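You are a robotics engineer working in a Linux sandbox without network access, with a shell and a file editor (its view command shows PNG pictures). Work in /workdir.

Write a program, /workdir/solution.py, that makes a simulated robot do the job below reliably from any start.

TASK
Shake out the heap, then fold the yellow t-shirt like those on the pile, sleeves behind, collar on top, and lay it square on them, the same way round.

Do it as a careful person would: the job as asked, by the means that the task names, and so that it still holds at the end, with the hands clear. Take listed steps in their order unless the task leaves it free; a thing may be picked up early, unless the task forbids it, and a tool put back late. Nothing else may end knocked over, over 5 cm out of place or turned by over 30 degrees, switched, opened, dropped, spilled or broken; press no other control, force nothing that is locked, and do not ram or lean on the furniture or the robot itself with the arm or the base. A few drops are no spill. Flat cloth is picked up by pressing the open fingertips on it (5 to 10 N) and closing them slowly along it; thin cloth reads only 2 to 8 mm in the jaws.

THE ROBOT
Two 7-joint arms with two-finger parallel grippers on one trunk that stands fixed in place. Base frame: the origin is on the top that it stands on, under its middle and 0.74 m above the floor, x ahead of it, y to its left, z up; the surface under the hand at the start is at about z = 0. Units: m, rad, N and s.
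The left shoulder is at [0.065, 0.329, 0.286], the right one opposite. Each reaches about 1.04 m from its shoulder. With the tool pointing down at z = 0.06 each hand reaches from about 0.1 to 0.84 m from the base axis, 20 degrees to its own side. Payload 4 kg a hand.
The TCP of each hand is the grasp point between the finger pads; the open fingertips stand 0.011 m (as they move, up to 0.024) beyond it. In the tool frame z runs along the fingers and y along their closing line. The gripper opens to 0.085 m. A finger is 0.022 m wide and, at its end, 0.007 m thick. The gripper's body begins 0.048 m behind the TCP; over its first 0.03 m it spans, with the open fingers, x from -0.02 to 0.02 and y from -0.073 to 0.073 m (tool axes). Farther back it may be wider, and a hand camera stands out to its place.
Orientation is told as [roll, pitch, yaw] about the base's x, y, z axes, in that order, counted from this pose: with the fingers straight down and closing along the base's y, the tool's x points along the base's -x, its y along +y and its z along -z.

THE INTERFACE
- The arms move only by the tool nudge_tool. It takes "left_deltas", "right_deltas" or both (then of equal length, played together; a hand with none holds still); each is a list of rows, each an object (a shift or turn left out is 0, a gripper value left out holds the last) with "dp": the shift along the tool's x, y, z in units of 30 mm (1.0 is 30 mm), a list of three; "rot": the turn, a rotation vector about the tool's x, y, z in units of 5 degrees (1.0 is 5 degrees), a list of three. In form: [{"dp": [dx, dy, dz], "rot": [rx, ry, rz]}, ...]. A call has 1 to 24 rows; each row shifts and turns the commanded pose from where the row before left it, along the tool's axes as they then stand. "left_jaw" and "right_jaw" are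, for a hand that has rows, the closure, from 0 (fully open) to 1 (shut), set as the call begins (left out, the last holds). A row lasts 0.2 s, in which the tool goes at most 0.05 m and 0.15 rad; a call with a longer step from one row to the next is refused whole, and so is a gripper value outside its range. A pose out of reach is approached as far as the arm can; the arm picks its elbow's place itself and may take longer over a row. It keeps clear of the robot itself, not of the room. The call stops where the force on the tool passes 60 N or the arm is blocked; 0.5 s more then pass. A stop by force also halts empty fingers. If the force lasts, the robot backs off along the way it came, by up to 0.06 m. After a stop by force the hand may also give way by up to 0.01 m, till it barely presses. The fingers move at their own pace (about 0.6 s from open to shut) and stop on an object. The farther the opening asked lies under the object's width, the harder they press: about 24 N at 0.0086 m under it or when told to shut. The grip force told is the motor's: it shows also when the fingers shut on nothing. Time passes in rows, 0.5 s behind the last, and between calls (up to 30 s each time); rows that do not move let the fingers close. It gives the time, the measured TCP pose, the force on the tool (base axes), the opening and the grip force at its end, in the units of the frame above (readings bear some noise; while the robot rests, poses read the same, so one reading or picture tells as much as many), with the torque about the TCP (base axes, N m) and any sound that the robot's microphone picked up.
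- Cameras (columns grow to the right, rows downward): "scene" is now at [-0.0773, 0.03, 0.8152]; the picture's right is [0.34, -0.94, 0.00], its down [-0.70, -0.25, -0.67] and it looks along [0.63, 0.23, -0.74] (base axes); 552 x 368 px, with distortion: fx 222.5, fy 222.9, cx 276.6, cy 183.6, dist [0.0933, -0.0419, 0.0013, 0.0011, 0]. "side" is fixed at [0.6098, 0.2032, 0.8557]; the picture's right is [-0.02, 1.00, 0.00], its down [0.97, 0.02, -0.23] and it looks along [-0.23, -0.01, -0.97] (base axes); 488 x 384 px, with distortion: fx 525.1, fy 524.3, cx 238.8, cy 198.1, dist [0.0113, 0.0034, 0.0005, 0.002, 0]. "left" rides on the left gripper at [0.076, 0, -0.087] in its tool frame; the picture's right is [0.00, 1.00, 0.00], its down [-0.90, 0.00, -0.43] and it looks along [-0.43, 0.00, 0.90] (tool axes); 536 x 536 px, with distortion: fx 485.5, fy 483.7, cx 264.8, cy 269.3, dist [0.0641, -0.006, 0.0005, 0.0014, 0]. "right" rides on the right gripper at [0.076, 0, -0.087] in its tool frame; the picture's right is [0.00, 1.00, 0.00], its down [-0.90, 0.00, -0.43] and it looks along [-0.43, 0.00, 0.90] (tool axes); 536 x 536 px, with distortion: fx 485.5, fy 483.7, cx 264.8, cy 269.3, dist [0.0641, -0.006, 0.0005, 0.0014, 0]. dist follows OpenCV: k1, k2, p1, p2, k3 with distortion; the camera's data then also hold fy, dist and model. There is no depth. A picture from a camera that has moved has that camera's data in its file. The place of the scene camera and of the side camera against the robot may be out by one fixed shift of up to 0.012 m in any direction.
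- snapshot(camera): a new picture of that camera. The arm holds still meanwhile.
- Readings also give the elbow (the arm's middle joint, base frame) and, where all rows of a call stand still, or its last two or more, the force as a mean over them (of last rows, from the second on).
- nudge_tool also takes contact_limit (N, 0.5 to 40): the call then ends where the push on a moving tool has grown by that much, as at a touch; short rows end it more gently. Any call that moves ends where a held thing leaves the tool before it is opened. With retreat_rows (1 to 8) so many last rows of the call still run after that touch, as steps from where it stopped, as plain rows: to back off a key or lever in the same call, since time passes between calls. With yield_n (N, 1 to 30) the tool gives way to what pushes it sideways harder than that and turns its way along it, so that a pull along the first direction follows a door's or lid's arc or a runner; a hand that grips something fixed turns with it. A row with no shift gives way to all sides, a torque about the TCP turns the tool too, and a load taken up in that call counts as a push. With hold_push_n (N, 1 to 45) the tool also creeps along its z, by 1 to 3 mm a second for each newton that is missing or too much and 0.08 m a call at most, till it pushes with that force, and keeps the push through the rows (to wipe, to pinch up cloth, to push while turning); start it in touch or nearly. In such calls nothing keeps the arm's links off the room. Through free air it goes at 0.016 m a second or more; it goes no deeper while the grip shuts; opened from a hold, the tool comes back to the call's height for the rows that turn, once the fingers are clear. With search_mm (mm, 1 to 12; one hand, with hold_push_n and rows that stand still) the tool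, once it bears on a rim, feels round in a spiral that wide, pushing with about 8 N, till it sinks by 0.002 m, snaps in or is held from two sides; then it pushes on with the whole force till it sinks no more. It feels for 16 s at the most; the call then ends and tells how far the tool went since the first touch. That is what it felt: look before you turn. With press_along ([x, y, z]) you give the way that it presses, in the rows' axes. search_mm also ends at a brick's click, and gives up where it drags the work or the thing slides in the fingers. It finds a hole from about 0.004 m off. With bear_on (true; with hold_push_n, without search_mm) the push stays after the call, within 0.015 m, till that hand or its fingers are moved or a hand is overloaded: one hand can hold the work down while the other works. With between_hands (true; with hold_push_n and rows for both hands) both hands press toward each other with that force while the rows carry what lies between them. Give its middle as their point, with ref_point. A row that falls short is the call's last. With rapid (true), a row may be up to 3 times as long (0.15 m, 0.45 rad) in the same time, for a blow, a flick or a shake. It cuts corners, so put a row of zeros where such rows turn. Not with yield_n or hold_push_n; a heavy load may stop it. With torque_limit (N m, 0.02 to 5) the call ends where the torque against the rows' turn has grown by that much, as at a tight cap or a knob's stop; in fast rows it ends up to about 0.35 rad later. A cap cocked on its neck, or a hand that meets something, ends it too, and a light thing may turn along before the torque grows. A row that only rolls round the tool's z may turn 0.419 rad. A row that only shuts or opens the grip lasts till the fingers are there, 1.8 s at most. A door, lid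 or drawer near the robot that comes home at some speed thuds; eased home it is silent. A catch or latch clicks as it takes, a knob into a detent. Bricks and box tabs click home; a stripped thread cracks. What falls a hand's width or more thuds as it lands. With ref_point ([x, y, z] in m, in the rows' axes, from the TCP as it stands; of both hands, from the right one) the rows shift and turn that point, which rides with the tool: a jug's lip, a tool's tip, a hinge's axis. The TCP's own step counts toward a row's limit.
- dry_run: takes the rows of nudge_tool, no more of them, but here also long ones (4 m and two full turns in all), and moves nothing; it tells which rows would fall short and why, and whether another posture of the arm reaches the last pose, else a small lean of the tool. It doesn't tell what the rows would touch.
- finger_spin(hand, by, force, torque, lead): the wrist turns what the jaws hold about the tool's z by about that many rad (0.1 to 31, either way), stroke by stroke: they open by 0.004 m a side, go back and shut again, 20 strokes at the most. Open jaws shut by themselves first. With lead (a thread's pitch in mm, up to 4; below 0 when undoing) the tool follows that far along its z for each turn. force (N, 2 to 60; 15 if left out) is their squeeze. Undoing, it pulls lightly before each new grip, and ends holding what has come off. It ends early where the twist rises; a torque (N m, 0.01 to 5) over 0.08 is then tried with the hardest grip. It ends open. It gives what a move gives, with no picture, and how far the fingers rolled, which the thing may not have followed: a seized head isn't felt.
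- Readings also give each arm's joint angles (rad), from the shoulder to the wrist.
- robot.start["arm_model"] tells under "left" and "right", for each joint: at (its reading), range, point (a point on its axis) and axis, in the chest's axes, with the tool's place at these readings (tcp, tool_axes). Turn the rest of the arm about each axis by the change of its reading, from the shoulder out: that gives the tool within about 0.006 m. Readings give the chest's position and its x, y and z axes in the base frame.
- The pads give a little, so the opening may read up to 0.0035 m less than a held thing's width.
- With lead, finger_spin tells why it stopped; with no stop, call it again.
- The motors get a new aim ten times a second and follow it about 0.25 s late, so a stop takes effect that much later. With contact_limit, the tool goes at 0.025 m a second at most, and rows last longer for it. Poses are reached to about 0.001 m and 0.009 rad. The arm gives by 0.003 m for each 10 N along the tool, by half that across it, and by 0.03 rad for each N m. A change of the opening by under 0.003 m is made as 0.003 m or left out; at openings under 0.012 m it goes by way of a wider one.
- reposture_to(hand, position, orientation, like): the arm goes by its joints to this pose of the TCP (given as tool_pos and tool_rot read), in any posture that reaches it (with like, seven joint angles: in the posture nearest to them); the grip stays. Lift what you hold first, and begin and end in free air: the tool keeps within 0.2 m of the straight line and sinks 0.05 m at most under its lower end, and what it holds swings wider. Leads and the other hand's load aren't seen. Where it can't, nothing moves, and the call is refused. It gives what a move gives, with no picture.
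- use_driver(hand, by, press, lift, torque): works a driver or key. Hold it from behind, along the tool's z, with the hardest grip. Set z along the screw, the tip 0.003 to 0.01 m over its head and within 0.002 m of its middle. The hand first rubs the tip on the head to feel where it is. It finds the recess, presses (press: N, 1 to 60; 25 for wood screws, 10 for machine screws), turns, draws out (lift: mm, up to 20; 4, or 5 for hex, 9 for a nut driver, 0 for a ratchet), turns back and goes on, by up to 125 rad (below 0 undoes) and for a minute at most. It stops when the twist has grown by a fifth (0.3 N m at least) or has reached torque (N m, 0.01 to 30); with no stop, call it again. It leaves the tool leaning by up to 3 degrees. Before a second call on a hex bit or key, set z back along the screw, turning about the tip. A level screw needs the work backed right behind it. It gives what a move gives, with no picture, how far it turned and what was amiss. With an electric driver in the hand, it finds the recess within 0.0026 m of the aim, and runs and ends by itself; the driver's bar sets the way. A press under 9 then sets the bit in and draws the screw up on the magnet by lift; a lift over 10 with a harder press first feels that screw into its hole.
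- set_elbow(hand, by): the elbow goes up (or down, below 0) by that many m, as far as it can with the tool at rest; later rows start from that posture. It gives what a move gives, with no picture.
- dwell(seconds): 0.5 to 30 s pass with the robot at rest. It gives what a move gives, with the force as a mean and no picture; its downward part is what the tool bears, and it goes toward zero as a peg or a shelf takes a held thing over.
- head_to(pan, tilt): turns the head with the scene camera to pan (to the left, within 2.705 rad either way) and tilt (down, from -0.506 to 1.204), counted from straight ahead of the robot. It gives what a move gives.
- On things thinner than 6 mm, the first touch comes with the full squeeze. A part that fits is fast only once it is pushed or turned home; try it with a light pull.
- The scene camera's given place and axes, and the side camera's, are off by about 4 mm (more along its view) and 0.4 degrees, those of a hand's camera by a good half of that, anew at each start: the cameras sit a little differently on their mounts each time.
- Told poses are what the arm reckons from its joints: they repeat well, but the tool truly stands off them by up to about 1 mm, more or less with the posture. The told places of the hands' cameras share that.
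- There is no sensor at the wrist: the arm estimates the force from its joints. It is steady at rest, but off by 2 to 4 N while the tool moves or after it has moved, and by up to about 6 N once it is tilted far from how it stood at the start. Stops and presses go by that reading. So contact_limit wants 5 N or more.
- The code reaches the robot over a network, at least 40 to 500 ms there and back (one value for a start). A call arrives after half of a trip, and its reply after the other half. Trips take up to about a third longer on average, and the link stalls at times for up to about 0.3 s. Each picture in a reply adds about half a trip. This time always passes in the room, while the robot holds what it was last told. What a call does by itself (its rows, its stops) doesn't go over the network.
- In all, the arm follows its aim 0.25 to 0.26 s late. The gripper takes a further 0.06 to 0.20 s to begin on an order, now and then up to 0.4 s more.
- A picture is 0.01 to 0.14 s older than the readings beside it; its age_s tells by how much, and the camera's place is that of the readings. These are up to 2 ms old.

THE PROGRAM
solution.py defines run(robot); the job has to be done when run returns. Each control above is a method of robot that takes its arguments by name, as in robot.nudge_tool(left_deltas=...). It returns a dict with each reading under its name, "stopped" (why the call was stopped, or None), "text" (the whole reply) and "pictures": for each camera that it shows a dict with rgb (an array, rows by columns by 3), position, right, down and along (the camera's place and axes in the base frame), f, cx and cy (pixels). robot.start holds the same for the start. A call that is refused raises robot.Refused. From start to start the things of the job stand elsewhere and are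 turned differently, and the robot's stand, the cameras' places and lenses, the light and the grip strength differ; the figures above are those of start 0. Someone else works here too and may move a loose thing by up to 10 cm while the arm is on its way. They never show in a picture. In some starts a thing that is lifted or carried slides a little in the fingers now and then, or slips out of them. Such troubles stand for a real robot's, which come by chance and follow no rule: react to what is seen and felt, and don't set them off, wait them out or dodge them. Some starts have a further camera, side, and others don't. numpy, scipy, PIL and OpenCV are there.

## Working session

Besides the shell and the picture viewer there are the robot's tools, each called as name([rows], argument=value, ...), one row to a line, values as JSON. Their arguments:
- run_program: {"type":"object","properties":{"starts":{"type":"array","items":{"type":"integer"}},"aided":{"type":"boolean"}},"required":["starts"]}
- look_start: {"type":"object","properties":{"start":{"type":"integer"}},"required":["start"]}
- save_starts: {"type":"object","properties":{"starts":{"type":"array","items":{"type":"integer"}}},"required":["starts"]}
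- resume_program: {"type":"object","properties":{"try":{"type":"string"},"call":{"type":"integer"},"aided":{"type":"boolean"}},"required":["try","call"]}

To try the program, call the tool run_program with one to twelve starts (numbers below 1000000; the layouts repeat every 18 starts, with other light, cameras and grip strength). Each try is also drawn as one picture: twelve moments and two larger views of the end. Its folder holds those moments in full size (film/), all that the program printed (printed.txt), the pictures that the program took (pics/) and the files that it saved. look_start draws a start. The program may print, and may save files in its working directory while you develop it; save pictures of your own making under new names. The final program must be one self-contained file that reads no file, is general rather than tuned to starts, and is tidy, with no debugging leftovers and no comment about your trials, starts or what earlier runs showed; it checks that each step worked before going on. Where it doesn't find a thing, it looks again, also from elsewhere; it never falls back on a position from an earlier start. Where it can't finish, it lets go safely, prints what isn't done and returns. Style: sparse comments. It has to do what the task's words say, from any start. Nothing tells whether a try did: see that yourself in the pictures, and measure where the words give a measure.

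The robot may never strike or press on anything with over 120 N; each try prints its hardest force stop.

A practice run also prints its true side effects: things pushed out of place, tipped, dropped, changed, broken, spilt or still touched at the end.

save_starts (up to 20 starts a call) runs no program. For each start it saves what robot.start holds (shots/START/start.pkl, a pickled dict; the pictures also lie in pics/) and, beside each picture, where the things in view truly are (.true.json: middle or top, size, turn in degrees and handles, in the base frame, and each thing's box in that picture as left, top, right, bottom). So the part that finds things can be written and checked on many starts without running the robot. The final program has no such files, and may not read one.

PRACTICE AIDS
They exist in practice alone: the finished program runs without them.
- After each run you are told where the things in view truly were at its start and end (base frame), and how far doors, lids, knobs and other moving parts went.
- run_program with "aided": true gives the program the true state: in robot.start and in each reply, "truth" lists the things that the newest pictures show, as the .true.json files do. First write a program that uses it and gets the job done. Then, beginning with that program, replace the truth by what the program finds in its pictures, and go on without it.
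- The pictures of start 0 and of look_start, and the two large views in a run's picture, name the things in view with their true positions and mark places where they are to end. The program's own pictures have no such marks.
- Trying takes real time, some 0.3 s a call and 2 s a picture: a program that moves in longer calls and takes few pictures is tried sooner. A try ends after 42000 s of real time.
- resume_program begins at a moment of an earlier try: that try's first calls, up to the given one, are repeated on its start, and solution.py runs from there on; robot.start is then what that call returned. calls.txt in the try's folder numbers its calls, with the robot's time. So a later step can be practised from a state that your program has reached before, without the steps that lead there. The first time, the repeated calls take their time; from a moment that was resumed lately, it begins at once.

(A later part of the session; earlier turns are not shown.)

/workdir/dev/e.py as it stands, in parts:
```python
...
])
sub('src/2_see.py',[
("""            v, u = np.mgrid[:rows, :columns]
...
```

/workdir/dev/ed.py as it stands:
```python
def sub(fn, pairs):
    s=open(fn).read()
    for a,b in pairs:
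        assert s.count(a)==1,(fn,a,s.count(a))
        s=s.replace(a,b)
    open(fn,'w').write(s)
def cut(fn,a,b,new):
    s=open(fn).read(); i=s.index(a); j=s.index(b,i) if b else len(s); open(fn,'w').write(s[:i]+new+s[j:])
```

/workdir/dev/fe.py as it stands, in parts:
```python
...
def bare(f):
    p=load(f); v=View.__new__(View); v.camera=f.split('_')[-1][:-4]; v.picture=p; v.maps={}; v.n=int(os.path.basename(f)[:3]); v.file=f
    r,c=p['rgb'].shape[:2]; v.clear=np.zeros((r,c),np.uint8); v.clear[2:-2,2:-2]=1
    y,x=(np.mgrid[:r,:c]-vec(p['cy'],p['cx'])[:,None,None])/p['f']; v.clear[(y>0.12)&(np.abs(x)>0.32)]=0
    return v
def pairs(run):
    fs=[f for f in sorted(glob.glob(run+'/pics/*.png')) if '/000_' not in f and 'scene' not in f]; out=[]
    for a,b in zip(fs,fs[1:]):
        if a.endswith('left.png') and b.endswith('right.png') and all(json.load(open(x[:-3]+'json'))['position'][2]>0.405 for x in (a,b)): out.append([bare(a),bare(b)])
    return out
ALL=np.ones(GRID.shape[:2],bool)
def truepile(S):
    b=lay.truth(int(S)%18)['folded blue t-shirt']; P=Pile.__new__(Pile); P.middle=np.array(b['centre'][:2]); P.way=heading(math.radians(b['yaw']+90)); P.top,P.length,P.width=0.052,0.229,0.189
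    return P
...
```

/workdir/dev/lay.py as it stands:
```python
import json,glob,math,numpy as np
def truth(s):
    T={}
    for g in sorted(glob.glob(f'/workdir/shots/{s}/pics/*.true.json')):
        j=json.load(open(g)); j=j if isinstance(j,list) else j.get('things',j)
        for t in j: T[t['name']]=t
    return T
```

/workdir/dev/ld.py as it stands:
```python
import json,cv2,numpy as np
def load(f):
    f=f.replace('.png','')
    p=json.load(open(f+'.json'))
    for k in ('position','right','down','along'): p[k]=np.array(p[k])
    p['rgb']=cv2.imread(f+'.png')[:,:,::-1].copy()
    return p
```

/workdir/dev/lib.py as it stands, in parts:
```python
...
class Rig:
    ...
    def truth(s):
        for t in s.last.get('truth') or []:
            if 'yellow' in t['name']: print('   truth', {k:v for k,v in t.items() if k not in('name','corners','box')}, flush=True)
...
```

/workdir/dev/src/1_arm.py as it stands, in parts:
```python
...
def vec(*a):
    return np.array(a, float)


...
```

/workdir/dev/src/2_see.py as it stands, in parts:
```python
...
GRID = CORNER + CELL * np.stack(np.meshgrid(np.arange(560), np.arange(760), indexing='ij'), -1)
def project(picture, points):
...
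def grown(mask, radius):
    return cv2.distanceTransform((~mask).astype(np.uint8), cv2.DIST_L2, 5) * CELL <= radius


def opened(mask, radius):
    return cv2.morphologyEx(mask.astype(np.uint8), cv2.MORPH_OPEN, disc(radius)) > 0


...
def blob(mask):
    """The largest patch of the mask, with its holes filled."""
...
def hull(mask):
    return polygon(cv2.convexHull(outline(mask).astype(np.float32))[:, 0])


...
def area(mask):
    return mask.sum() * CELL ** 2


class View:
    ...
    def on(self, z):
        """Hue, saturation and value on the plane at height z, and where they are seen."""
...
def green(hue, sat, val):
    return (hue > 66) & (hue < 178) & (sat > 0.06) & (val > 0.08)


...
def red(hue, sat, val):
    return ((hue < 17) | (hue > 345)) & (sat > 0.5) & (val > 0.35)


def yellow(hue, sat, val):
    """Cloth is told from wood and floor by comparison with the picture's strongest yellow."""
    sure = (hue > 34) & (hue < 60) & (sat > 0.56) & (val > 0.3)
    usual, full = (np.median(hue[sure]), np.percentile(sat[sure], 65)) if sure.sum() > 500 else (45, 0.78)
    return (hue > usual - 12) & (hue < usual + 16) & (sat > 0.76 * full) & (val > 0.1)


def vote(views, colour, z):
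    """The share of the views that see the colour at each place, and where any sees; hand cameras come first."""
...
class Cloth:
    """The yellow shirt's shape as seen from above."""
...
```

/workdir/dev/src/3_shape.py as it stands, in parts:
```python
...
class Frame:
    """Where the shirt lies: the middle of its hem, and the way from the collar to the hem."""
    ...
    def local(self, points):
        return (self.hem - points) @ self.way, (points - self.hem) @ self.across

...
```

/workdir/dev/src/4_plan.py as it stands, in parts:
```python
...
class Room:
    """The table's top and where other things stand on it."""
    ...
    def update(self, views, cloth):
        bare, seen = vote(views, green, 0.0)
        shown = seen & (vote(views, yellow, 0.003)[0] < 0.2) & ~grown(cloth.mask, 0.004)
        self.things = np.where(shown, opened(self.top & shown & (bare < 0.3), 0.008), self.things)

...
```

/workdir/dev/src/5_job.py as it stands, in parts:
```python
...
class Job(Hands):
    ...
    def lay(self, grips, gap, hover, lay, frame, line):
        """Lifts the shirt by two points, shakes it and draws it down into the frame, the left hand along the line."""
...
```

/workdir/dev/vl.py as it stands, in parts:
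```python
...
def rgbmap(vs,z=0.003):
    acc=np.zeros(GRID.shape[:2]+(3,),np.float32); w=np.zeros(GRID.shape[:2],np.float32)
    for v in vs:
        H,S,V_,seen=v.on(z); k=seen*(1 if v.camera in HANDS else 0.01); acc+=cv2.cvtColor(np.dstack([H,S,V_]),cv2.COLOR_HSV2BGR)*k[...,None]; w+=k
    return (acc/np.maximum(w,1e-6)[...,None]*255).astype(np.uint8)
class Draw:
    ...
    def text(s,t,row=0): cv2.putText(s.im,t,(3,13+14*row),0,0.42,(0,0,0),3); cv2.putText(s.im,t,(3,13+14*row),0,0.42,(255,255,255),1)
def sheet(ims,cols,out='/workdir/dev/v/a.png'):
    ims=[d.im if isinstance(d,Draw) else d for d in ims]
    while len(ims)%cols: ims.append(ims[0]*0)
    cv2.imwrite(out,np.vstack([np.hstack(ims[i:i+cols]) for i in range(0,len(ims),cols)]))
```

View /workdir/dev/v/a.png

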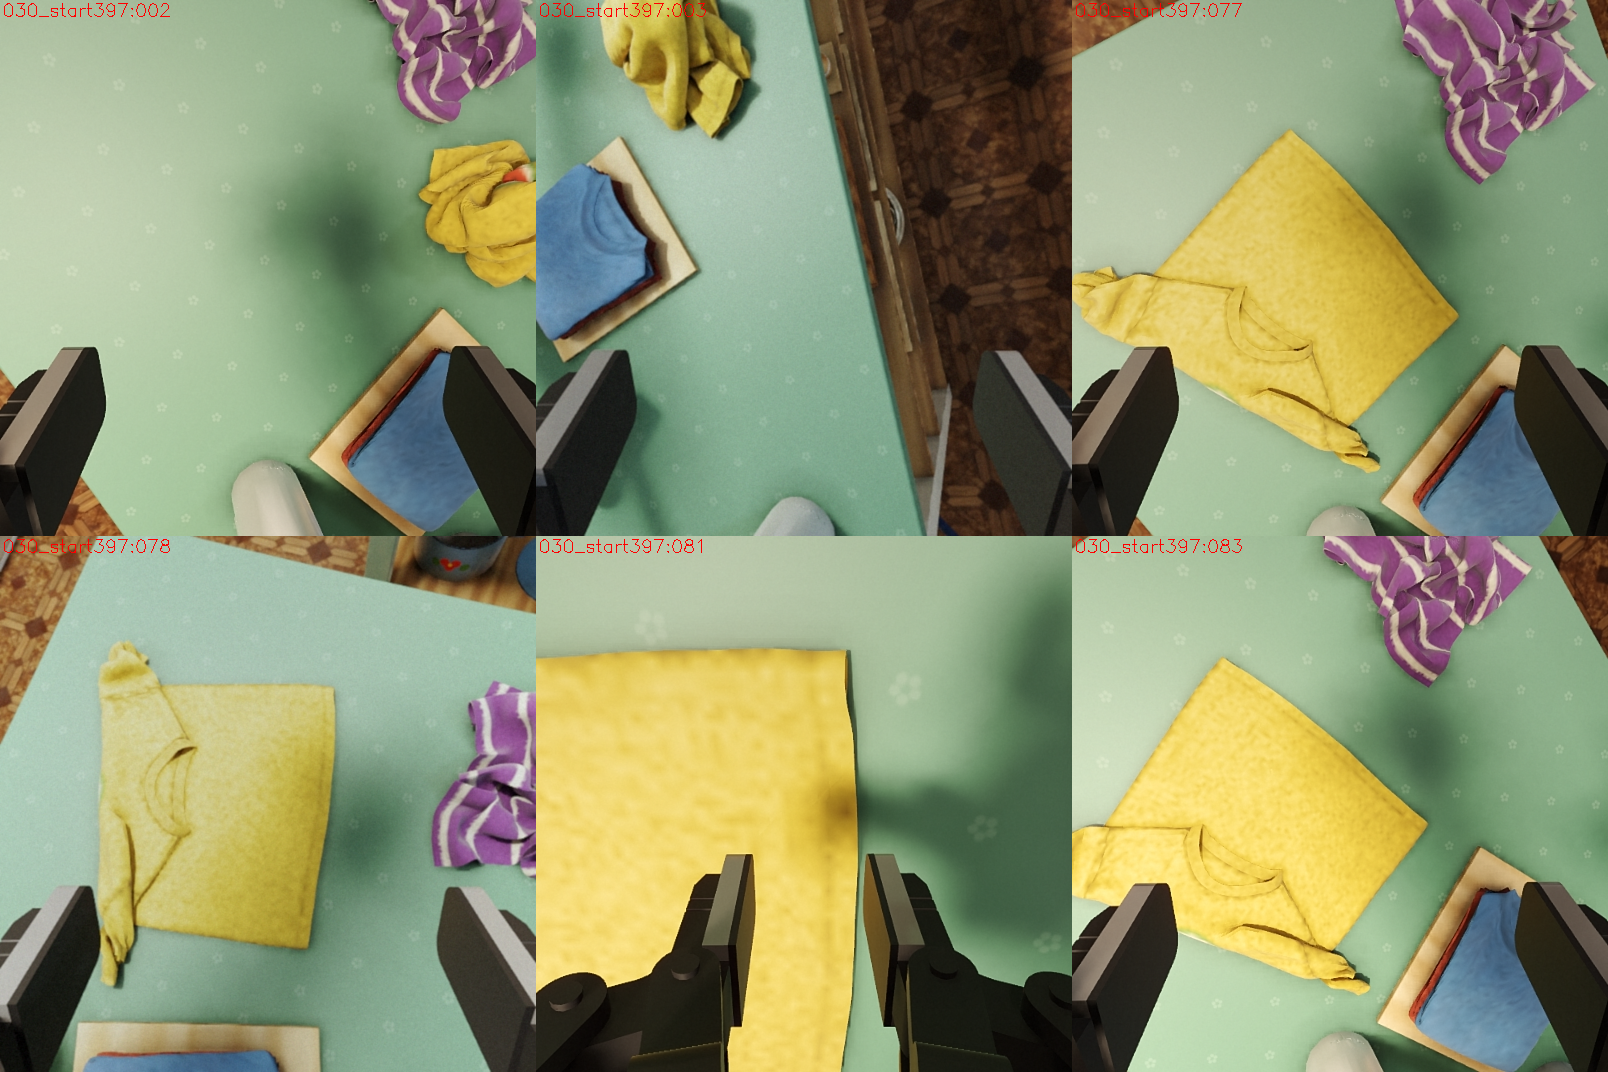

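```bash
cd /workdir/dev; ls ../shots | wc -l; ls ../shots | head -3; ls ../shots/$(ls ../shots | head -1); python3 - <<'E'
from fe import *
print(lay.truth(1).keys())
for k,v in lay.truth(1).items(): print(k,{a:b for a,b in v.items() if a in('centre','size','yaw','top_z')})
for run in sorted(glob.glob('../runs/030_start*')):
    S=int(run.split('start')[-1]); T=truepile(S); s,t=Frame(T.middle,T.way).local(GRID)
    rows={'left':[],'right':[]}; sh={'left':[],'right':[]}
    for L in pairs(run)[2:14]:
        for v in L:
            h,sa,va,seen=v.on(0.012)
            sure=(h>34)&(h<60)&(sa>0.56)&(va>0.3)
            if sure.sum()<2000: continue
            us,fu=np.median(h[sure]),np.percentile(sa[sure],65)
            near=(np.abs(s)<0.15)&(np.abs(t)<0.13)&seen
            if (near&sure).sum()>300: continue
            b=opened(near&(h>15)&(h<62)&(sa>0.15)&(va>0.25),0.004)
            if b.sum()>200: rows[v.camera].append(np.c_[h[b]-us,sa[b]/fu,sa[b]])
            m=opened((h>us-12)&(h<us+16)&(sa>0.3)&~grown(near,0.03)&seen,0.006); 
            m=blob(m&grown(blob(sure),0.15))&m
            m&=~grown(~m,0.006)
            if m.sum()>2000: sh[v.camera].append(np.c_[h[m]-us,sa[m]/fu,sa[m],us+0*sa[m]])
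    for c in rows:
        if not rows[c] or not sh[c]: continue
        B=np.concatenate(rows[c]); Y=np.concatenate(sh[c]); low=Y[Y[:,1]<np.percentile(Y[:,1],5)]
        print(S,c,'usual %.0f'%Y[:,3].mean(),'board dh',np.percentile(B[:,0],[5,50,95,99.5]).round(0),'s',np.percentile(B[:,1],[5,50,95,99.5]).round(2),'| shirt s',np.percentile(Y[:,1],[0.2,1,5]).round(2),'dh of palest',np.percentile(low[:,0],[2,50,98]).round(0))
E
```

```text
19
0
1
10
pics
start.pkl
dict_keys(['yellow t-shirt', 'purple towel', 'folded blue t-shirt', 'folded red t-shirt', 'washing board'])
yellow t-shirt {'centre': [0.505, 0.145, 0.032], 'top_z': 0.111}
purple towel {'centre': [0.722, 0.301, 0.016], 'top_z': 0.049}
folded blue t-shirt {'centre': [0.195, 0.133, 0.041], 'size': [0.189, 0.229, 0.021], 'yaw': -115.0}
folded red t-shirt {'centre': [0.195, 0.128, 0.02], 'size': [0.189, 0.229, 0.021], 'yaw': -116.0}
washing board {'centre': [0.194, 0.131, 0.005], 'size': [0.22, 0.27, 0.01], 'yaw': -116.0}
387 left usual 48 board dh [-18. -11.  -1.  12.] s [0.35 0.48 0.78 1.  ] | shirt s [0.88 0.91 0.94] dh of palest [-3.  1.  1.]
387 right usual 41 board dh [-15. -11.  18.  22.] s [0.3  0.6  0.82 1.01] | shirt s [0.77 0.89 0.93] dh of palest [-2.  2. 10.]
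396 left usual 48 board dh [-18.  -9.  -2.  10.] s [0.39 0.51 0.79 0.99] | shirt s [0.88 0.92 0.95] dh of palest [-4.  1.  2.]
396 right usual 46 board dh [-16.  -9.  -0.  12.] s [0.39 0.51 0.77 1.  ] | shirt s [0.81 0.88 0.94] dh of palest [-4.  1.  2.]
397 left usual 48 board dh [-20.  -9.  -1.  11.] s [0.48 0.67 0.96 1.22] | shirt s [0.6  0.66 0.75] dh of palest [-0.  3.  6.]
397 right usual 51 board dh [-16.  -7.  -0.   9.] s [0.29 0.45 0.7  0.82] | shirt s [0.45 0.46 0.5 ] dh of palest [2. 4. 6.]
398 left usual 52 board dh [-28. -17.  -2.   7.] s [0.43 0.81 1.01 1.15] | shirt s [0.84 0.87 0.91] dh of palest [-2.  2.  6.]
398 right usual 49 board dh [-24. -12.  -1.  11.] s [0.42 0.62 0.99 1.08] | shirt s [0.84 0.88 0.92] dh of palest [-0.  4.  6.]
399 left usual 50 board dh [-19.  -7.   0.  10.] s [0.36 0.49 0.81 1.01] | shirt s [0.84 0.87 0.89] dh of palest [-0.  2.  3.]
399 right usual 48 board dh [-17.  -7.   2.  11.] s [0.35 0.48 0.7  0.87] | shirt s [0.81 0.85 0.89] dh of palest [-2.  2.  6.]
402 left usual 48 board dh [-17. -10.  -3.  10.] s [0.36 0.47 0.68 0.87] | shirt s [0.85 0.89 0.93] dh of palest [-2.  1.  2.]
402 right usual 50 board dh [-15.  -8.  -3.  10.] s [0.31 0.42 0.64 0.75] | shirt s [0.77 0.84 0.91] dh of palest [-3.  1.  2.]
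403 left usual 48 board dh [-19. -10.  -2.  12.] s [0.41 0.53 0.78 0.98] | shirt s [0.91 0.94 0.95] dh of palest [-3.  1.  2.]
403 right usual 46 board dh [-16. -10.  -1.  14.] s [0.42 0.53 0.74 0.88] | shirt s [0.77 0.84 0.93] dh of palest [-2.  0.  5.]
404 left usual 48 board dh [-20. -11.  -3.  12.] s [0.38 0.52 0.82 1.05] | shirt s [0.84 0.87 0.91] dh of palest [-2.  1.  2.]
404 right usual 48 board dh [-15. -10.  -2.  12.] s [0.37 0.49 0.71 0.88] | shirt s [0.75 0.84 0.9 ] dh of palest [-1.  1.  2.]
407 left usual 49 board dh [-20.  -8.   2.  10.] s [0.38 0.54 0.82 1.03] | shirt s [0.88 0.89 0.92] dh of palest [-1.  6.  8.]
407 right usual 49 board dh [-15.  -9.   0.  12.] s [0.37 0.49 0.74 0.99] | shirt s [0.84 0.91 0.93] dh of palest [-3.  1.  2.]
408 left usual 50 board dh [-17.  -8.  -2.  10.] s [0.34 0.46 0.71 0.97] | shirt s [0.84 0.89 0.91] dh of palest [-1.  1.  2.]
408 right usual 48 board dh [-15. -10.  -3.  11.] s [0.34 0.44 0.61 0.82] | shirt s [0.77 0.85 0.91] dh of palest [-2.  1.  2.]
412 left usual 47 board dh [-17. -12.  -2.  11.] s [0.36 0.48 0.73 0.97] | shirt s [0.85 0.89 0.93] dh of palest [-3.  1.  2.]
412 right usual 50 board dh [-17. -10.   0.  10.] s [0.33 0.46 0.96 1.01] | shirt s [0.71 0.84 0.93] dh of palest [-2.  1.  2.]
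413 left usual 49 board dh [-23.  -9.  -1.  11.] s [0.43 0.6  0.83 1.03] | shirt s [0.89 0.92 0.94] dh of palest [-2.  1.  3.]
413 right usual 47 board dh [-15.  -9.  -0.  13.] s [0.44 0.57 0.75 0.94] | shirt s [0.83 0.89 0.94] dh of palest [-2.  1.  6.]
```

```bash
cd /workdir/dev; cat vl.py lib.py | head -70; python3 - <<'E'
from ed import sub
sub('src/2_see.py',[('''    return ((hue < 17) | (hue > 345)) & (sat > 0.5) & (val > 0.35)
''','''    return ((hue < 17) | (hue > 345)) & (sat > 0.36) & (val > 0.35)
'''),('''    """Cloth is told from wood and floor by comparison with the picture's strongest yellow."""
''','''    """Cloth is told from wood by comparison with the picture's strongest yellow; glare pales it but keeps its hue."""
'''),('''    return (hue > usual - 12) & (hue < usual + 16) & (sat > 0.76 * full) & (val > 0.1)
''','''    glare = opened((hue > usual - 1) & (hue < usual + 11) & (sat > 0.38 * full) & (sat < 0.86 * full) & (val > 0.55), 0.004)
    return glare | (hue > usual - 12) & (hue < usual + 16) & (sat > 0.76 * full) & (val > 0.1)
''')])
E
```

```text
# load the views of a run with the readings from its log
import sys,glob,re,json,os
sys.path.insert(0,'/workdir/dev')
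exec(''.join(open(f).read() for f in sorted(glob.glob('/workdir/dev/src/[1-7]*.py'))))
from ld import load
import lay
def views(run):
    pics=sorted(f for f in glob.glob(run+'/pics/*.png') if not os.path.basename(f).startswith('000_')); out=[]; rd={}; k=0; tag=''
    for line in open(run+'/log.txt'):
        m=re.match(r'\s+([lr]) (\[.*?\]) (\[.*?\])',line)
        if m:
            h={'l':'left','r':'right'}[m[1]]; q=np.r_[json.loads(m[2]),np.radians(json.loads(m[3]))]; R=axes(q)
            rd=dict(rd); rd[h+'_tool_pos']=q[:3]; rd[h+'_tool_rot']=Rotation.from_matrix(R@DOWN).as_euler('xyz'); rd[h+'_elbow']=posture(h,q,R)[0]
        m=re.match(r'(\d+) snap (\w+)',line)
        if m and k<len(pics):
            v=View(m[2],load(pics[k]),rd); v.n=int(m[1]); v.file=pics[k]; v.tag=tag; out.append(v); k+=1
        m=re.match(r'\d+ \[.*?\] \w+ (\S*)',line)
        if m: tag=m[1]
    return out
def rgbmap(vs,z=0.003):
    acc=np.zeros(GRID.shape[:2]+(3,),np.float32); w=np.zeros(GRID.shape[:2],np.float32)
    for v in vs:
        H,S,V_,seen=v.on(z); k=seen*(1 if v.camera in HANDS else 0.01); acc+=cv2.cvtColor(np.dstack([H,S,V_]),cv2.COLOR_HSV2BGR)*k[...,None]; w+=k
    return (acc/np.maximum(w,1e-6)[...,None]*255).astype(np.uint8)
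class Draw:
    def __init__(s,im,c,half,scale):
        s.c=np.array(c[:2]); s.half=half; s.k=scale/CELL; n=int(2*half*s.k)
        X,Y=np.meshgrid(s.c[0]+half-np.arange(n)/s.k,s.c[1]+half-np.arange(n)/s.k,indexing='ij')
        s.im=cv2.remap(im,((Y-CORNER[1])/CELL).astype(np.float32),((X-CORNER[0])/CELL).astype(np.float32),cv2.INTER_LINEAR)
    def px(s,p): p=np.array(p)[...,:2]; return np.int32(np.round((s.c+s.half-p)*s.k))[...,::-1].copy()
    def line(s,p,col,closed=True): cv2.polylines(s.im,[s.px(p)],closed,col,1)
    def dot(s,p,col,r=3): cv2.circle(s.im,tuple(int(a) for a in s.px(p)),r,col,-1)
    def text(s,t,row=0): cv2.putText(s.im,t,(3,13+14*row),0,0.42,(0,0,0),3); cv2.putText(s.im,t,(3,13+14*row),0,0.42,(255,255,255),1)
def sheet(ims,cols,out='/workdir/dev/v/a.png'):
    ims=[d.im if isinstance(d,Draw) else d for d in ims]
    while len(ims)%cols: ims.append(ims[0]*0)
    cv2.imwrite(out,np.vstack([np.hstack(ims[i:i+cols]) for i in range(0,len(ims),cols)]))
import math, time, os, itertools
import cv2
import numpy as np
from scipy.spatial.transform import Rotation as Rot

HANDS = ('left', 'right')
SIDE = {'left': 1.0, 'right': -1.0}
DOWN = np.diag([-1.0, 1.0, -1.0])
UP = np.array([0.0, 0.0, 1.0])
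UPPER, FORE, HAND = 0.421, 0.314, 0.309
TIP = 0.0237
SHOULDER = {h: np.array([0.06, 0.33 * SIDE[h], 0.286]) for h in HANDS}
rad = math.radians
norm = np.linalg.norm
def V(*a): return np.array(a, float)
def unit(v): return np.asarray(v, float) / max(norm(v), 1e-9)
def heading(a): return V(math.cos(a), math.sin(a))
def bearing(v): return math.atan2(v[1], v[0])
def perp(v): return V(-v[1], v[0])
def wrap(a): return (a + math.pi) % (2 * math.pi) - math.pi
def rotvec(R): return Rot.from_matrix(R).as_rotvec()
def rotmat(v): return Rot.from_rotvec(v.reshape(-1, 3)).as_matrix().reshape(v.shape + (3,))

def pose(xy, z, yaw, lean=(0.0, 0.0)):
    """A hand pose is [x, y, z, yaw, lean x, lean y]; the lean is the way the fingers point, in rad off the vertical."""
    return V(xy[0], xy[1], z, yaw, lean[0], lean[1])

def raised(q, dz):
    return q + V(0, 0, dz, 0, 0, 0)

def axes(q):
    zero = np.zeros_like(q[..., 3])
    c, s = np.cos(q[..., 3]), np.sin(q[..., 3])
```

```bash
cd /workdir/dev; cat > ym.py <<'E'
# old vs new yellow over all looks
from fe import *
import vl
from multiprocessing import Pool
new=vl.yellow
def old(hue, sat, val):
    sure = (hue > 34) & (hue < 60) & (sat > 0.56) & (val > 0.3)
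    usual, full = (np.median(hue[sure]), np.percentile(sat[sure], 65)) if sure.sum() > 500 else (45, 0.78)
    return (hue > usual - 12) & (hue < usual + 16) & (sat > 0.76 * full) & (val > 0.1)
def one(run):
    out=[]
    fs=[f for f in sorted(glob.glob(run+'/pics/*.png')) if '/000_' not in f and 'scene' not in f][:60]
    for f in fs:
        v=bare(f); *hsv,seen=v.on(0.01); a,b=old(*hsv)&seen,new(*hsv)&seen
        out.append((area(b&~a)*1e4,f))
    return out
if __name__=='__main__':
    R=Pool(2).map(one,sorted(glob.glob('../runs/030_start*')))
    pick=[]
    for r in R:
        r=sorted(r)[::-1]; print(r[0][1][8:20],[(os.path.basename(f)[:5],round(a,1)) for a,f in r[:5]]); pick+=[r[0][1]]
        if '397' in r[0][1]: pick+=[x[1] for x in r[3:30:7]]
    ims=[]
    for f in pick:
        v=bare(f); *hsv,seen=v.on(0.01); a,b=old(*hsv)&seen,new(*hsv)&seen; im=rgbmap([v],0.01)
        im[b&~a]=im[b&~a]*0.5+vec(127,0,0); im[red(*hsv)&seen]=(0,0,0)
        c=GRID[b&~a].mean(0) if (b&~a).any() else vec(.4,.1)
        d=Draw(im,c,0.3,1.1); d.text(f[12:20]+f[25:32]); ims.append(d)
    sheet(ims,4)
E
OMP_NUM_THREADS=1 python3 ym.py
```

```text
030_start387 [('104_l', np.float64(9.9)), ('136_l', np.float64(8.4)), ('133_l', np.float64(6.6)), ('137_r', np.float64(4.7)), ('134_r', np.float64(3.6))]
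030_start396 [('168_r', np.float64(19.8)), ('140_l', np.float64(12.1)), ('005_l', np.float64(9.5)), ('165_r', np.float64(8.5)), ('167_l', np.float64(5.5))]
030_start397 [('097_r', np.float64(797.4)), ('091_r', np.float64(718.2)), ('114_r', np.float64(682.5)), ('084_r', np.float64(677.7)), ('137_r', np.float64(645.2))]
030_start398 [('134_l', np.float64(11.9)), ('131_r', np.float64(8.4)), ('104_l', np.float64(3.8)), ('130_l', np.float64(3.5)), ('117_r', np.float64(2.2))]
030_start399 [('135_r', np.float64(12.0)), ('138_r', np.float64(8.9)), ('137_l', np.float64(8.2)), ('211_r', np.float64(7.2)), ('120_r', np.float64(4.4))]
030_start402 [('154_r', np.float64(27.1)), ('151_r', np.float64(14.2)), ('115_r', np.float64(11.6)), ('153_l', np.float64(9.2)), ('144_r', np.float64(6.5))]
030_start403 [('147_r', np.float64(21.6)), ('143_r', np.float64(17.4)), ('146_l', np.float64(7.3)), ('127_r', np.float64(3.8)), ('005_r', np.float64(3.2))]
030_start404 [('132_r', np.float64(33.2)), ('116_r', np.float64(23.1)), ('131_l', np.float64(8.6)), ('105_r', np.float64(8.0)), ('104_l', np.float64(7.6))]
030_start407 [('138_r', np.float64(61.6)), ('135_r', np.float64(18.9)), ('137_l', np.float64(12.0)), ('003_r', np.float64(2.2)), ('011_l', np.float64(1.0))]
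030_start408 [('136_l', np.float64(43.2)), ('134_r', np.float64(15.8)), ('119_r', np.float64(11.0)), ('133_l', np.float64(8.2)), ('007_r', np.float64(1.7))]
030_start412 [('116_r', np.float64(31.1)), ('136_l', np.float64(15.6)), ('137_r', np.float64(12.3)), ('007_r', np.float64(6.6)), ('132_l', np.float64(3.3))]
030_start413 [('137_l', np.float64(17.4)), ('134_r', np.float64(10.6)), ('118_r', np.float64(6.0)), ('011_l', np.float64(4.2)), ('138_r', np.float64(2.4))]
```

View /workdir/dev/v/a.png

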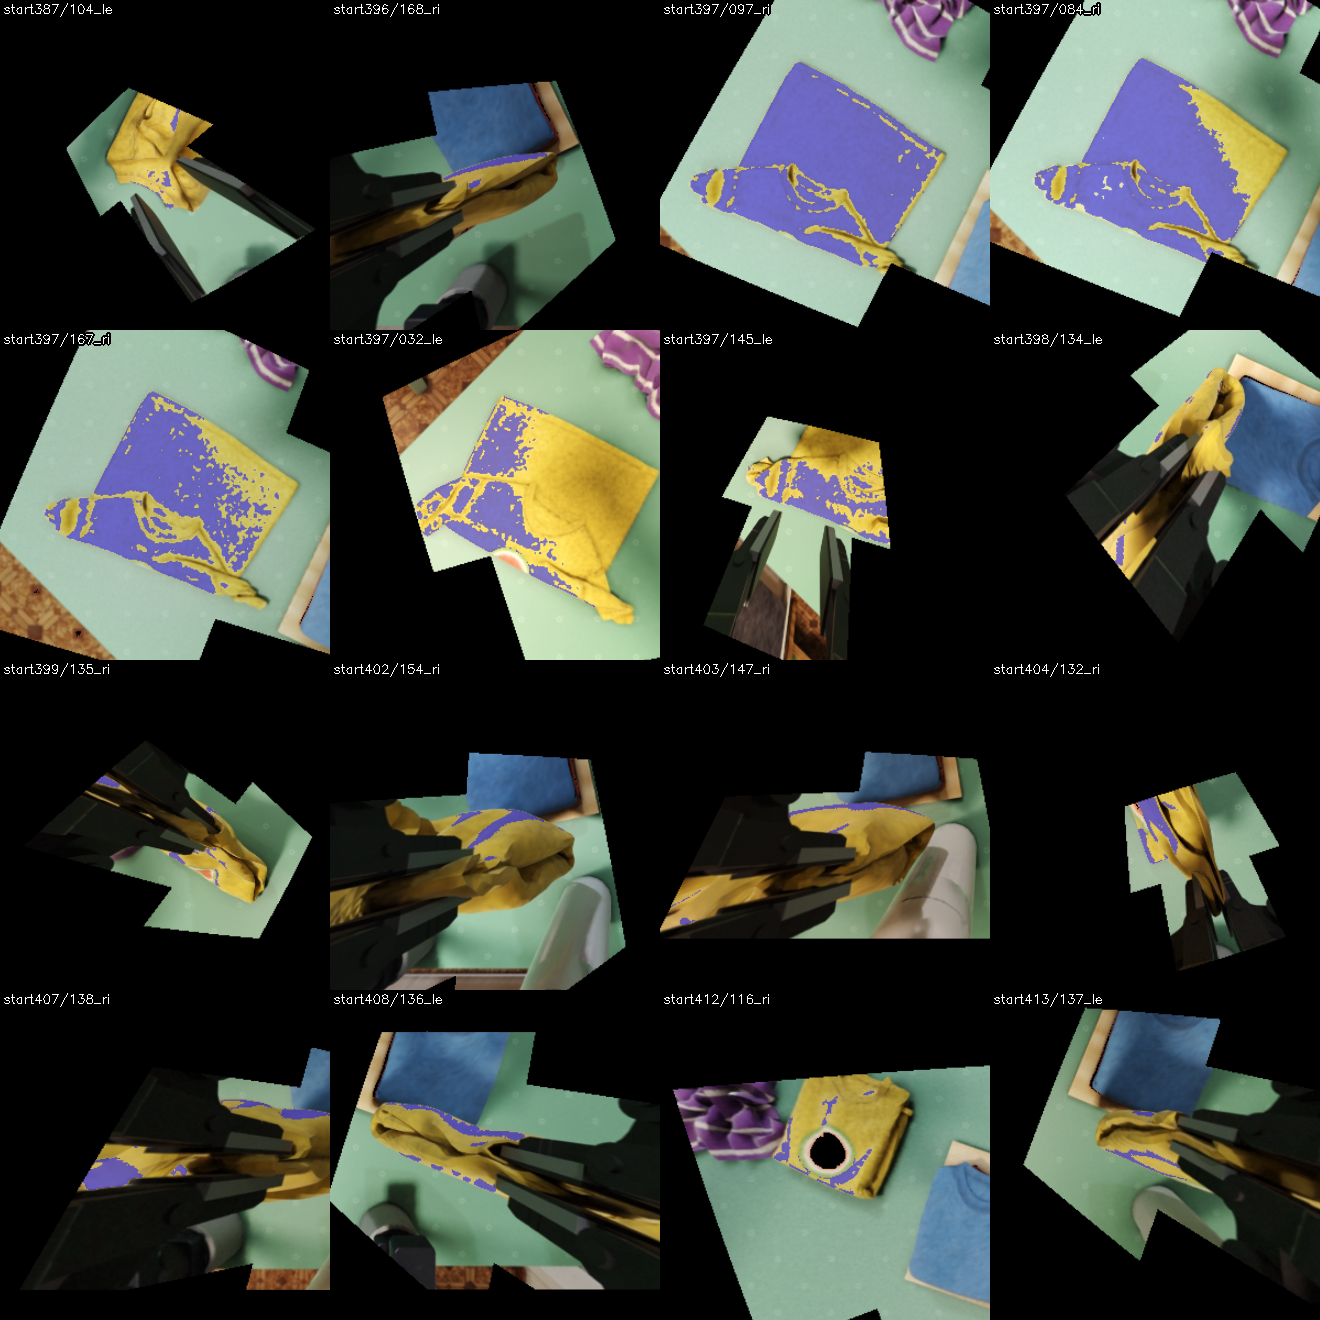

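```bash
cd /workdir/dev; python3 - <<'E'
from ed import sub
sub('src/2_see.py',[('else (45, 0.78)','else (48, 0.78)')])
E
python3 - <<'E'
from fe import *
ims=[]
for n in ('032_left','033_right','056_left','057_right'):
    v=bare(f'../runs/030_start397/pics/{n}.png'); h,s,va,seen=v.on(0.01); m=hull(blob(yellow(h,s,va)&seen))
    k=opened(m&seen&((h<30)|(h>340))&(s>0.15),0.003)
    if k.any(): print(n,area(k)*1e4,np.percentile(h[k],[10,50,90]),np.percentile(s[k],[10,50,90]))
    ims.append(Draw(rgbmap([v]),GRID[m].mean(0),0.35,1.14))
for run in sorted(glob.glob('../runs/030_start*')):
    L=pairs(run)[-1]; o=[]
    for v in L:
        h,s,va,seen=v.on(0.06); m=hull(blob(yellow(h,s,va)&seen)); k=opened(m&seen&((h<25)|(h>340))&(s>0.15),0.01)
        if k.any(): o+=[round(float(np.median(h[k]))),round(float(np.median(s[k])),2)]
    print(run[-3:],o)
Ls=pairs('../runs/030_start387')
R=Room(Ls[0]+Ls[1]+Ls[2]+Ls[3])
for L in Ls[:8]:
    C=Cloth(L,ALL); R.update(L,C)
    if L[0].n in (62,74,88,101):
        im=rgbmap(L); im[R.things]=(255,0,255); ims.append(Draw(im,C.middle,0.35,1.14))
ims=[d.im[:396,:396] for d in ims]
sheet(ims,4)
E
```

```text
032_left 4.6 [20.05714035 21.46340942 27.16930275] [0.32519678 0.46666658 0.53640712]
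033_right 2.52 [15.76662712 17.39129639 23.4887085 ] [0.18116588 0.26905823 0.31408656]
056_left 34.04 [13.17072964 14.99999714 23.77358055] [0.45454541 0.74553561 0.7914691 ]
057_right 31.2 [15.21409378 16.8842926  22.80946217] [0.34206389 0.63032144 0.71823198]
387 [14, 0.65, 15, 0.7]
396 [10, 0.76, 10, 0.75]
397 []
398 [14, 0.69, 14, 0.71]
399 []
402 [12, 0.71, 13, 0.69]
403 [14, 0.73, 14, 0.74]
404 [14, 0.69, 15, 0.67]
407 [15, 0.74, 15, 0.73]
408 [15, 0.66, 15, 0.66]
412 [13, 0.66, 14, 0.65]
413 [15, 0.73, 15, 0.73]
```

View /workdir/dev/v/a.png

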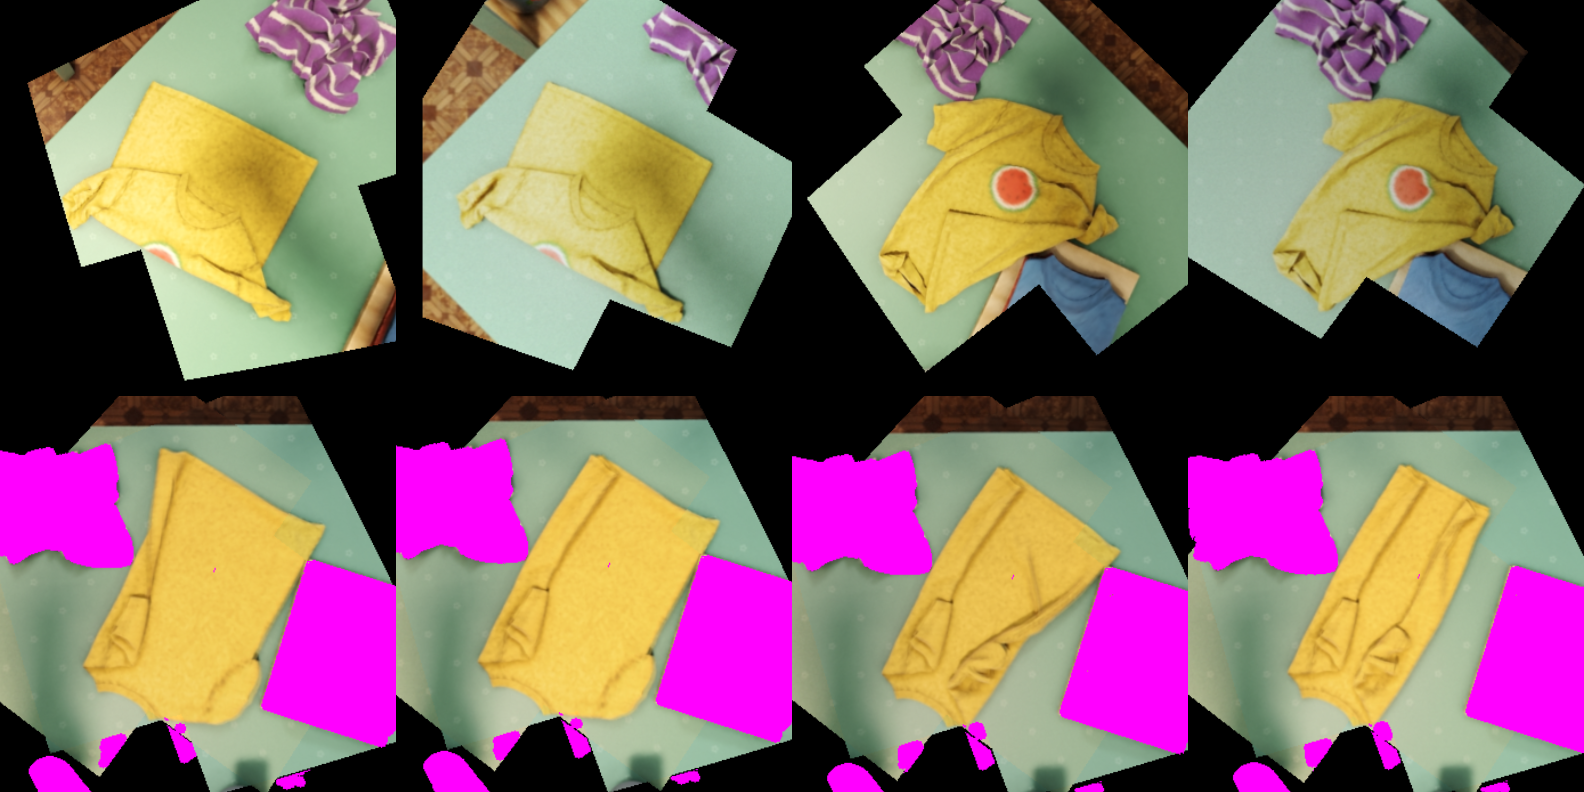

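```bash
cd /workdir/dev; python3 - <<'E'
from ed import sub
sub('src/2_see.py',[('((hue < 17) | (hue > 345)) & (sat > 0.36)','((hue < 22) | (hue > 345)) & (sat > 0.36)')])
E
python3 - <<'E'
from fe import *
ims=[]
for S,ns in (('387',('101_left','102_right')),('399',('105_left','106_right')),('397',('077_left','078_right'))):
  for n in ns:
    v=bare(f'../runs/030_start{S}/pics/{n}.png'); im=v.picture['rgb'][...,::-1].copy()
    hsv=cv2.split(cv2.cvtColor(cv2.GaussianBlur(np.ascontiguousarray(v.picture['rgb']),(0,0),0.7).astype(np.float32)/255,cv2.COLOR_RGB2HSV))
    g=green(*hsv); im[~g]=im[~g]*0.6+vec(100,0,100)
    cs,_=cv2.findContours(v.clear,cv2.RETR_LIST,cv2.CHAIN_APPROX_NONE); cv2.drawContours(im,cs,-1,(0,0,255),1)
    print(S,n,v.picture['f'],v.picture['cx'],v.picture['cy'],im.shape); ims.append(cv2.resize(im,(480,480)))
sheet(ims,3)
E
```

```text
387 101_left 485.5 264.8 269.3 (536, 536, 3)
387 102_right 485.5 264.8 269.3 (536, 536, 3)
399 105_left 485.5 264.8 269.3 (536, 536, 3)
399 106_right 485.5 264.8 269.3 (536, 536, 3)
397 077_left 485.5 264.8 269.3 (536, 536, 3)
397 078_right 485.5 264.8 269.3 (536, 536, 3)
```

View /workdir/dev/v/a.png

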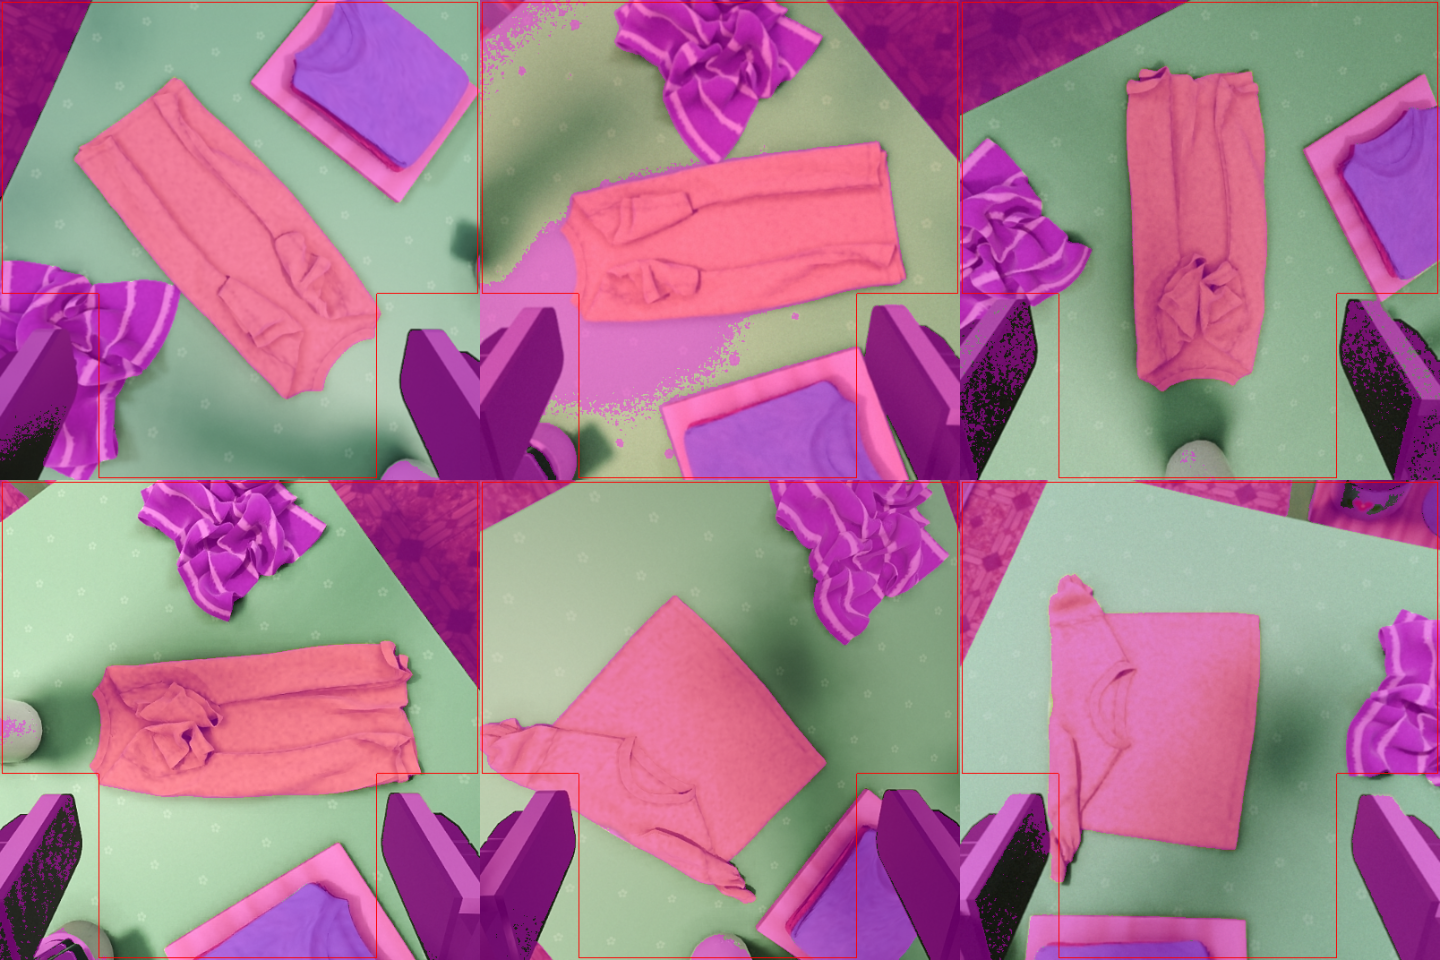

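```bash
cd /workdir/dev; python3 - <<'E'
from ed import sub
sub('src/2_see.py',[('''    return (hue > 66) & (hue < 178) & (sat > 0.06) & (val > 0.08)
''','''    """A camera with a warm cast shows the table olive."""
    greenish = (hue > 54) & (hue < 178) & (sat > 0.06) & (val > 0.08)
    sure = greenish & (hue > 66)
    warm = sure.sum() > 2000 and np.median(hue[sure]) < 95
    return sure | greenish & warm & (sat < 0.3)
''')])
E
python3 - <<'E'
from fe import *
for run in sorted(glob.glob('../runs/030_start*')):
    o=[]
    for L in pairs(run)[:7:2]:
        for v in L:
            h,s,va,seen=v.on(0.0); g=(h>66)&(h<178)&(s>0.06)&(va>0.08); o.append(int(np.median(h[g])))
    print(run[-3:],o)
v=bare('../runs/030_start387/pics/102_right.png'); h,s,va,seen=v.on(0.0); k=opened(seen&(h>45)&(h<66)&(s<0.35),0.01); print(np.percentile(h[k],[0.5,5,50]),np.percentile(s[k],[5,50,95]))
ims=[]; px=340
def crop(v,c,z,half):
    u,w=project(v.picture,vec(*c,z))[0].astype(int); im=np.pad(v.picture['rgb'][...,::-1],((300,300),(300,300),(0,0)))[w+300-half:w+300+half,u+300-half:u+300+half]
    return cv2.resize(im,(px,px),interpolation=cv2.INTER_CUBIC)
for S,ns in (('399',(49,63,77,91)),('396',None),('402',None)):
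    Ls=pairs(f'../runs/030_start{S}'); A=[area(blob(vote(L,yellow,0.005)[0]>0.5)) for L in Ls]
    i=[k for k in range(len(A)) if A[k]>0.125][-1]
    for L in Ls[i:i+4]:
        im=crop(L[1],Cloth(L,ALL).middle,0.005,220); cv2.putText(im,f'{S} #{L[1].n}',(3,18),0,0.6,(0,0,0),2); ims.append(im)
sheet(ims,4)
E
```

```text
387 [137, 78, 139, 80, 139, 80, 138, 80]
396 [143, 141, 142, 138, 144, 139, 144, 139]
397 [104, 137, 109, 139, 107, 139, 113, 139]
398 [131, 121, 130, 114, 129, 112, 129, 112]
399 [125, 118, 126, 118, 126, 116, 125, 116]
402 [138, 142, 138, 141, 138, 143, 138, 143]
403 [116, 103, 118, 106, 118, 105, 118, 105]
404 [127, 120, 126, 120, 125, 120, 125, 120]
407 [115, 118, 115, 120, 112, 118, 115, 118]
408 [137, 133, 136, 130, 137, 131, 137, 131]
412 [137, 139, 135, 139, 136, 142, 135, 142]
413 [120, 104, 120, 107, 120, 107, 120, 106]
[46.66664505 51.21947479 56.99995422] [0.19095473 0.19999996 0.23448274]
```

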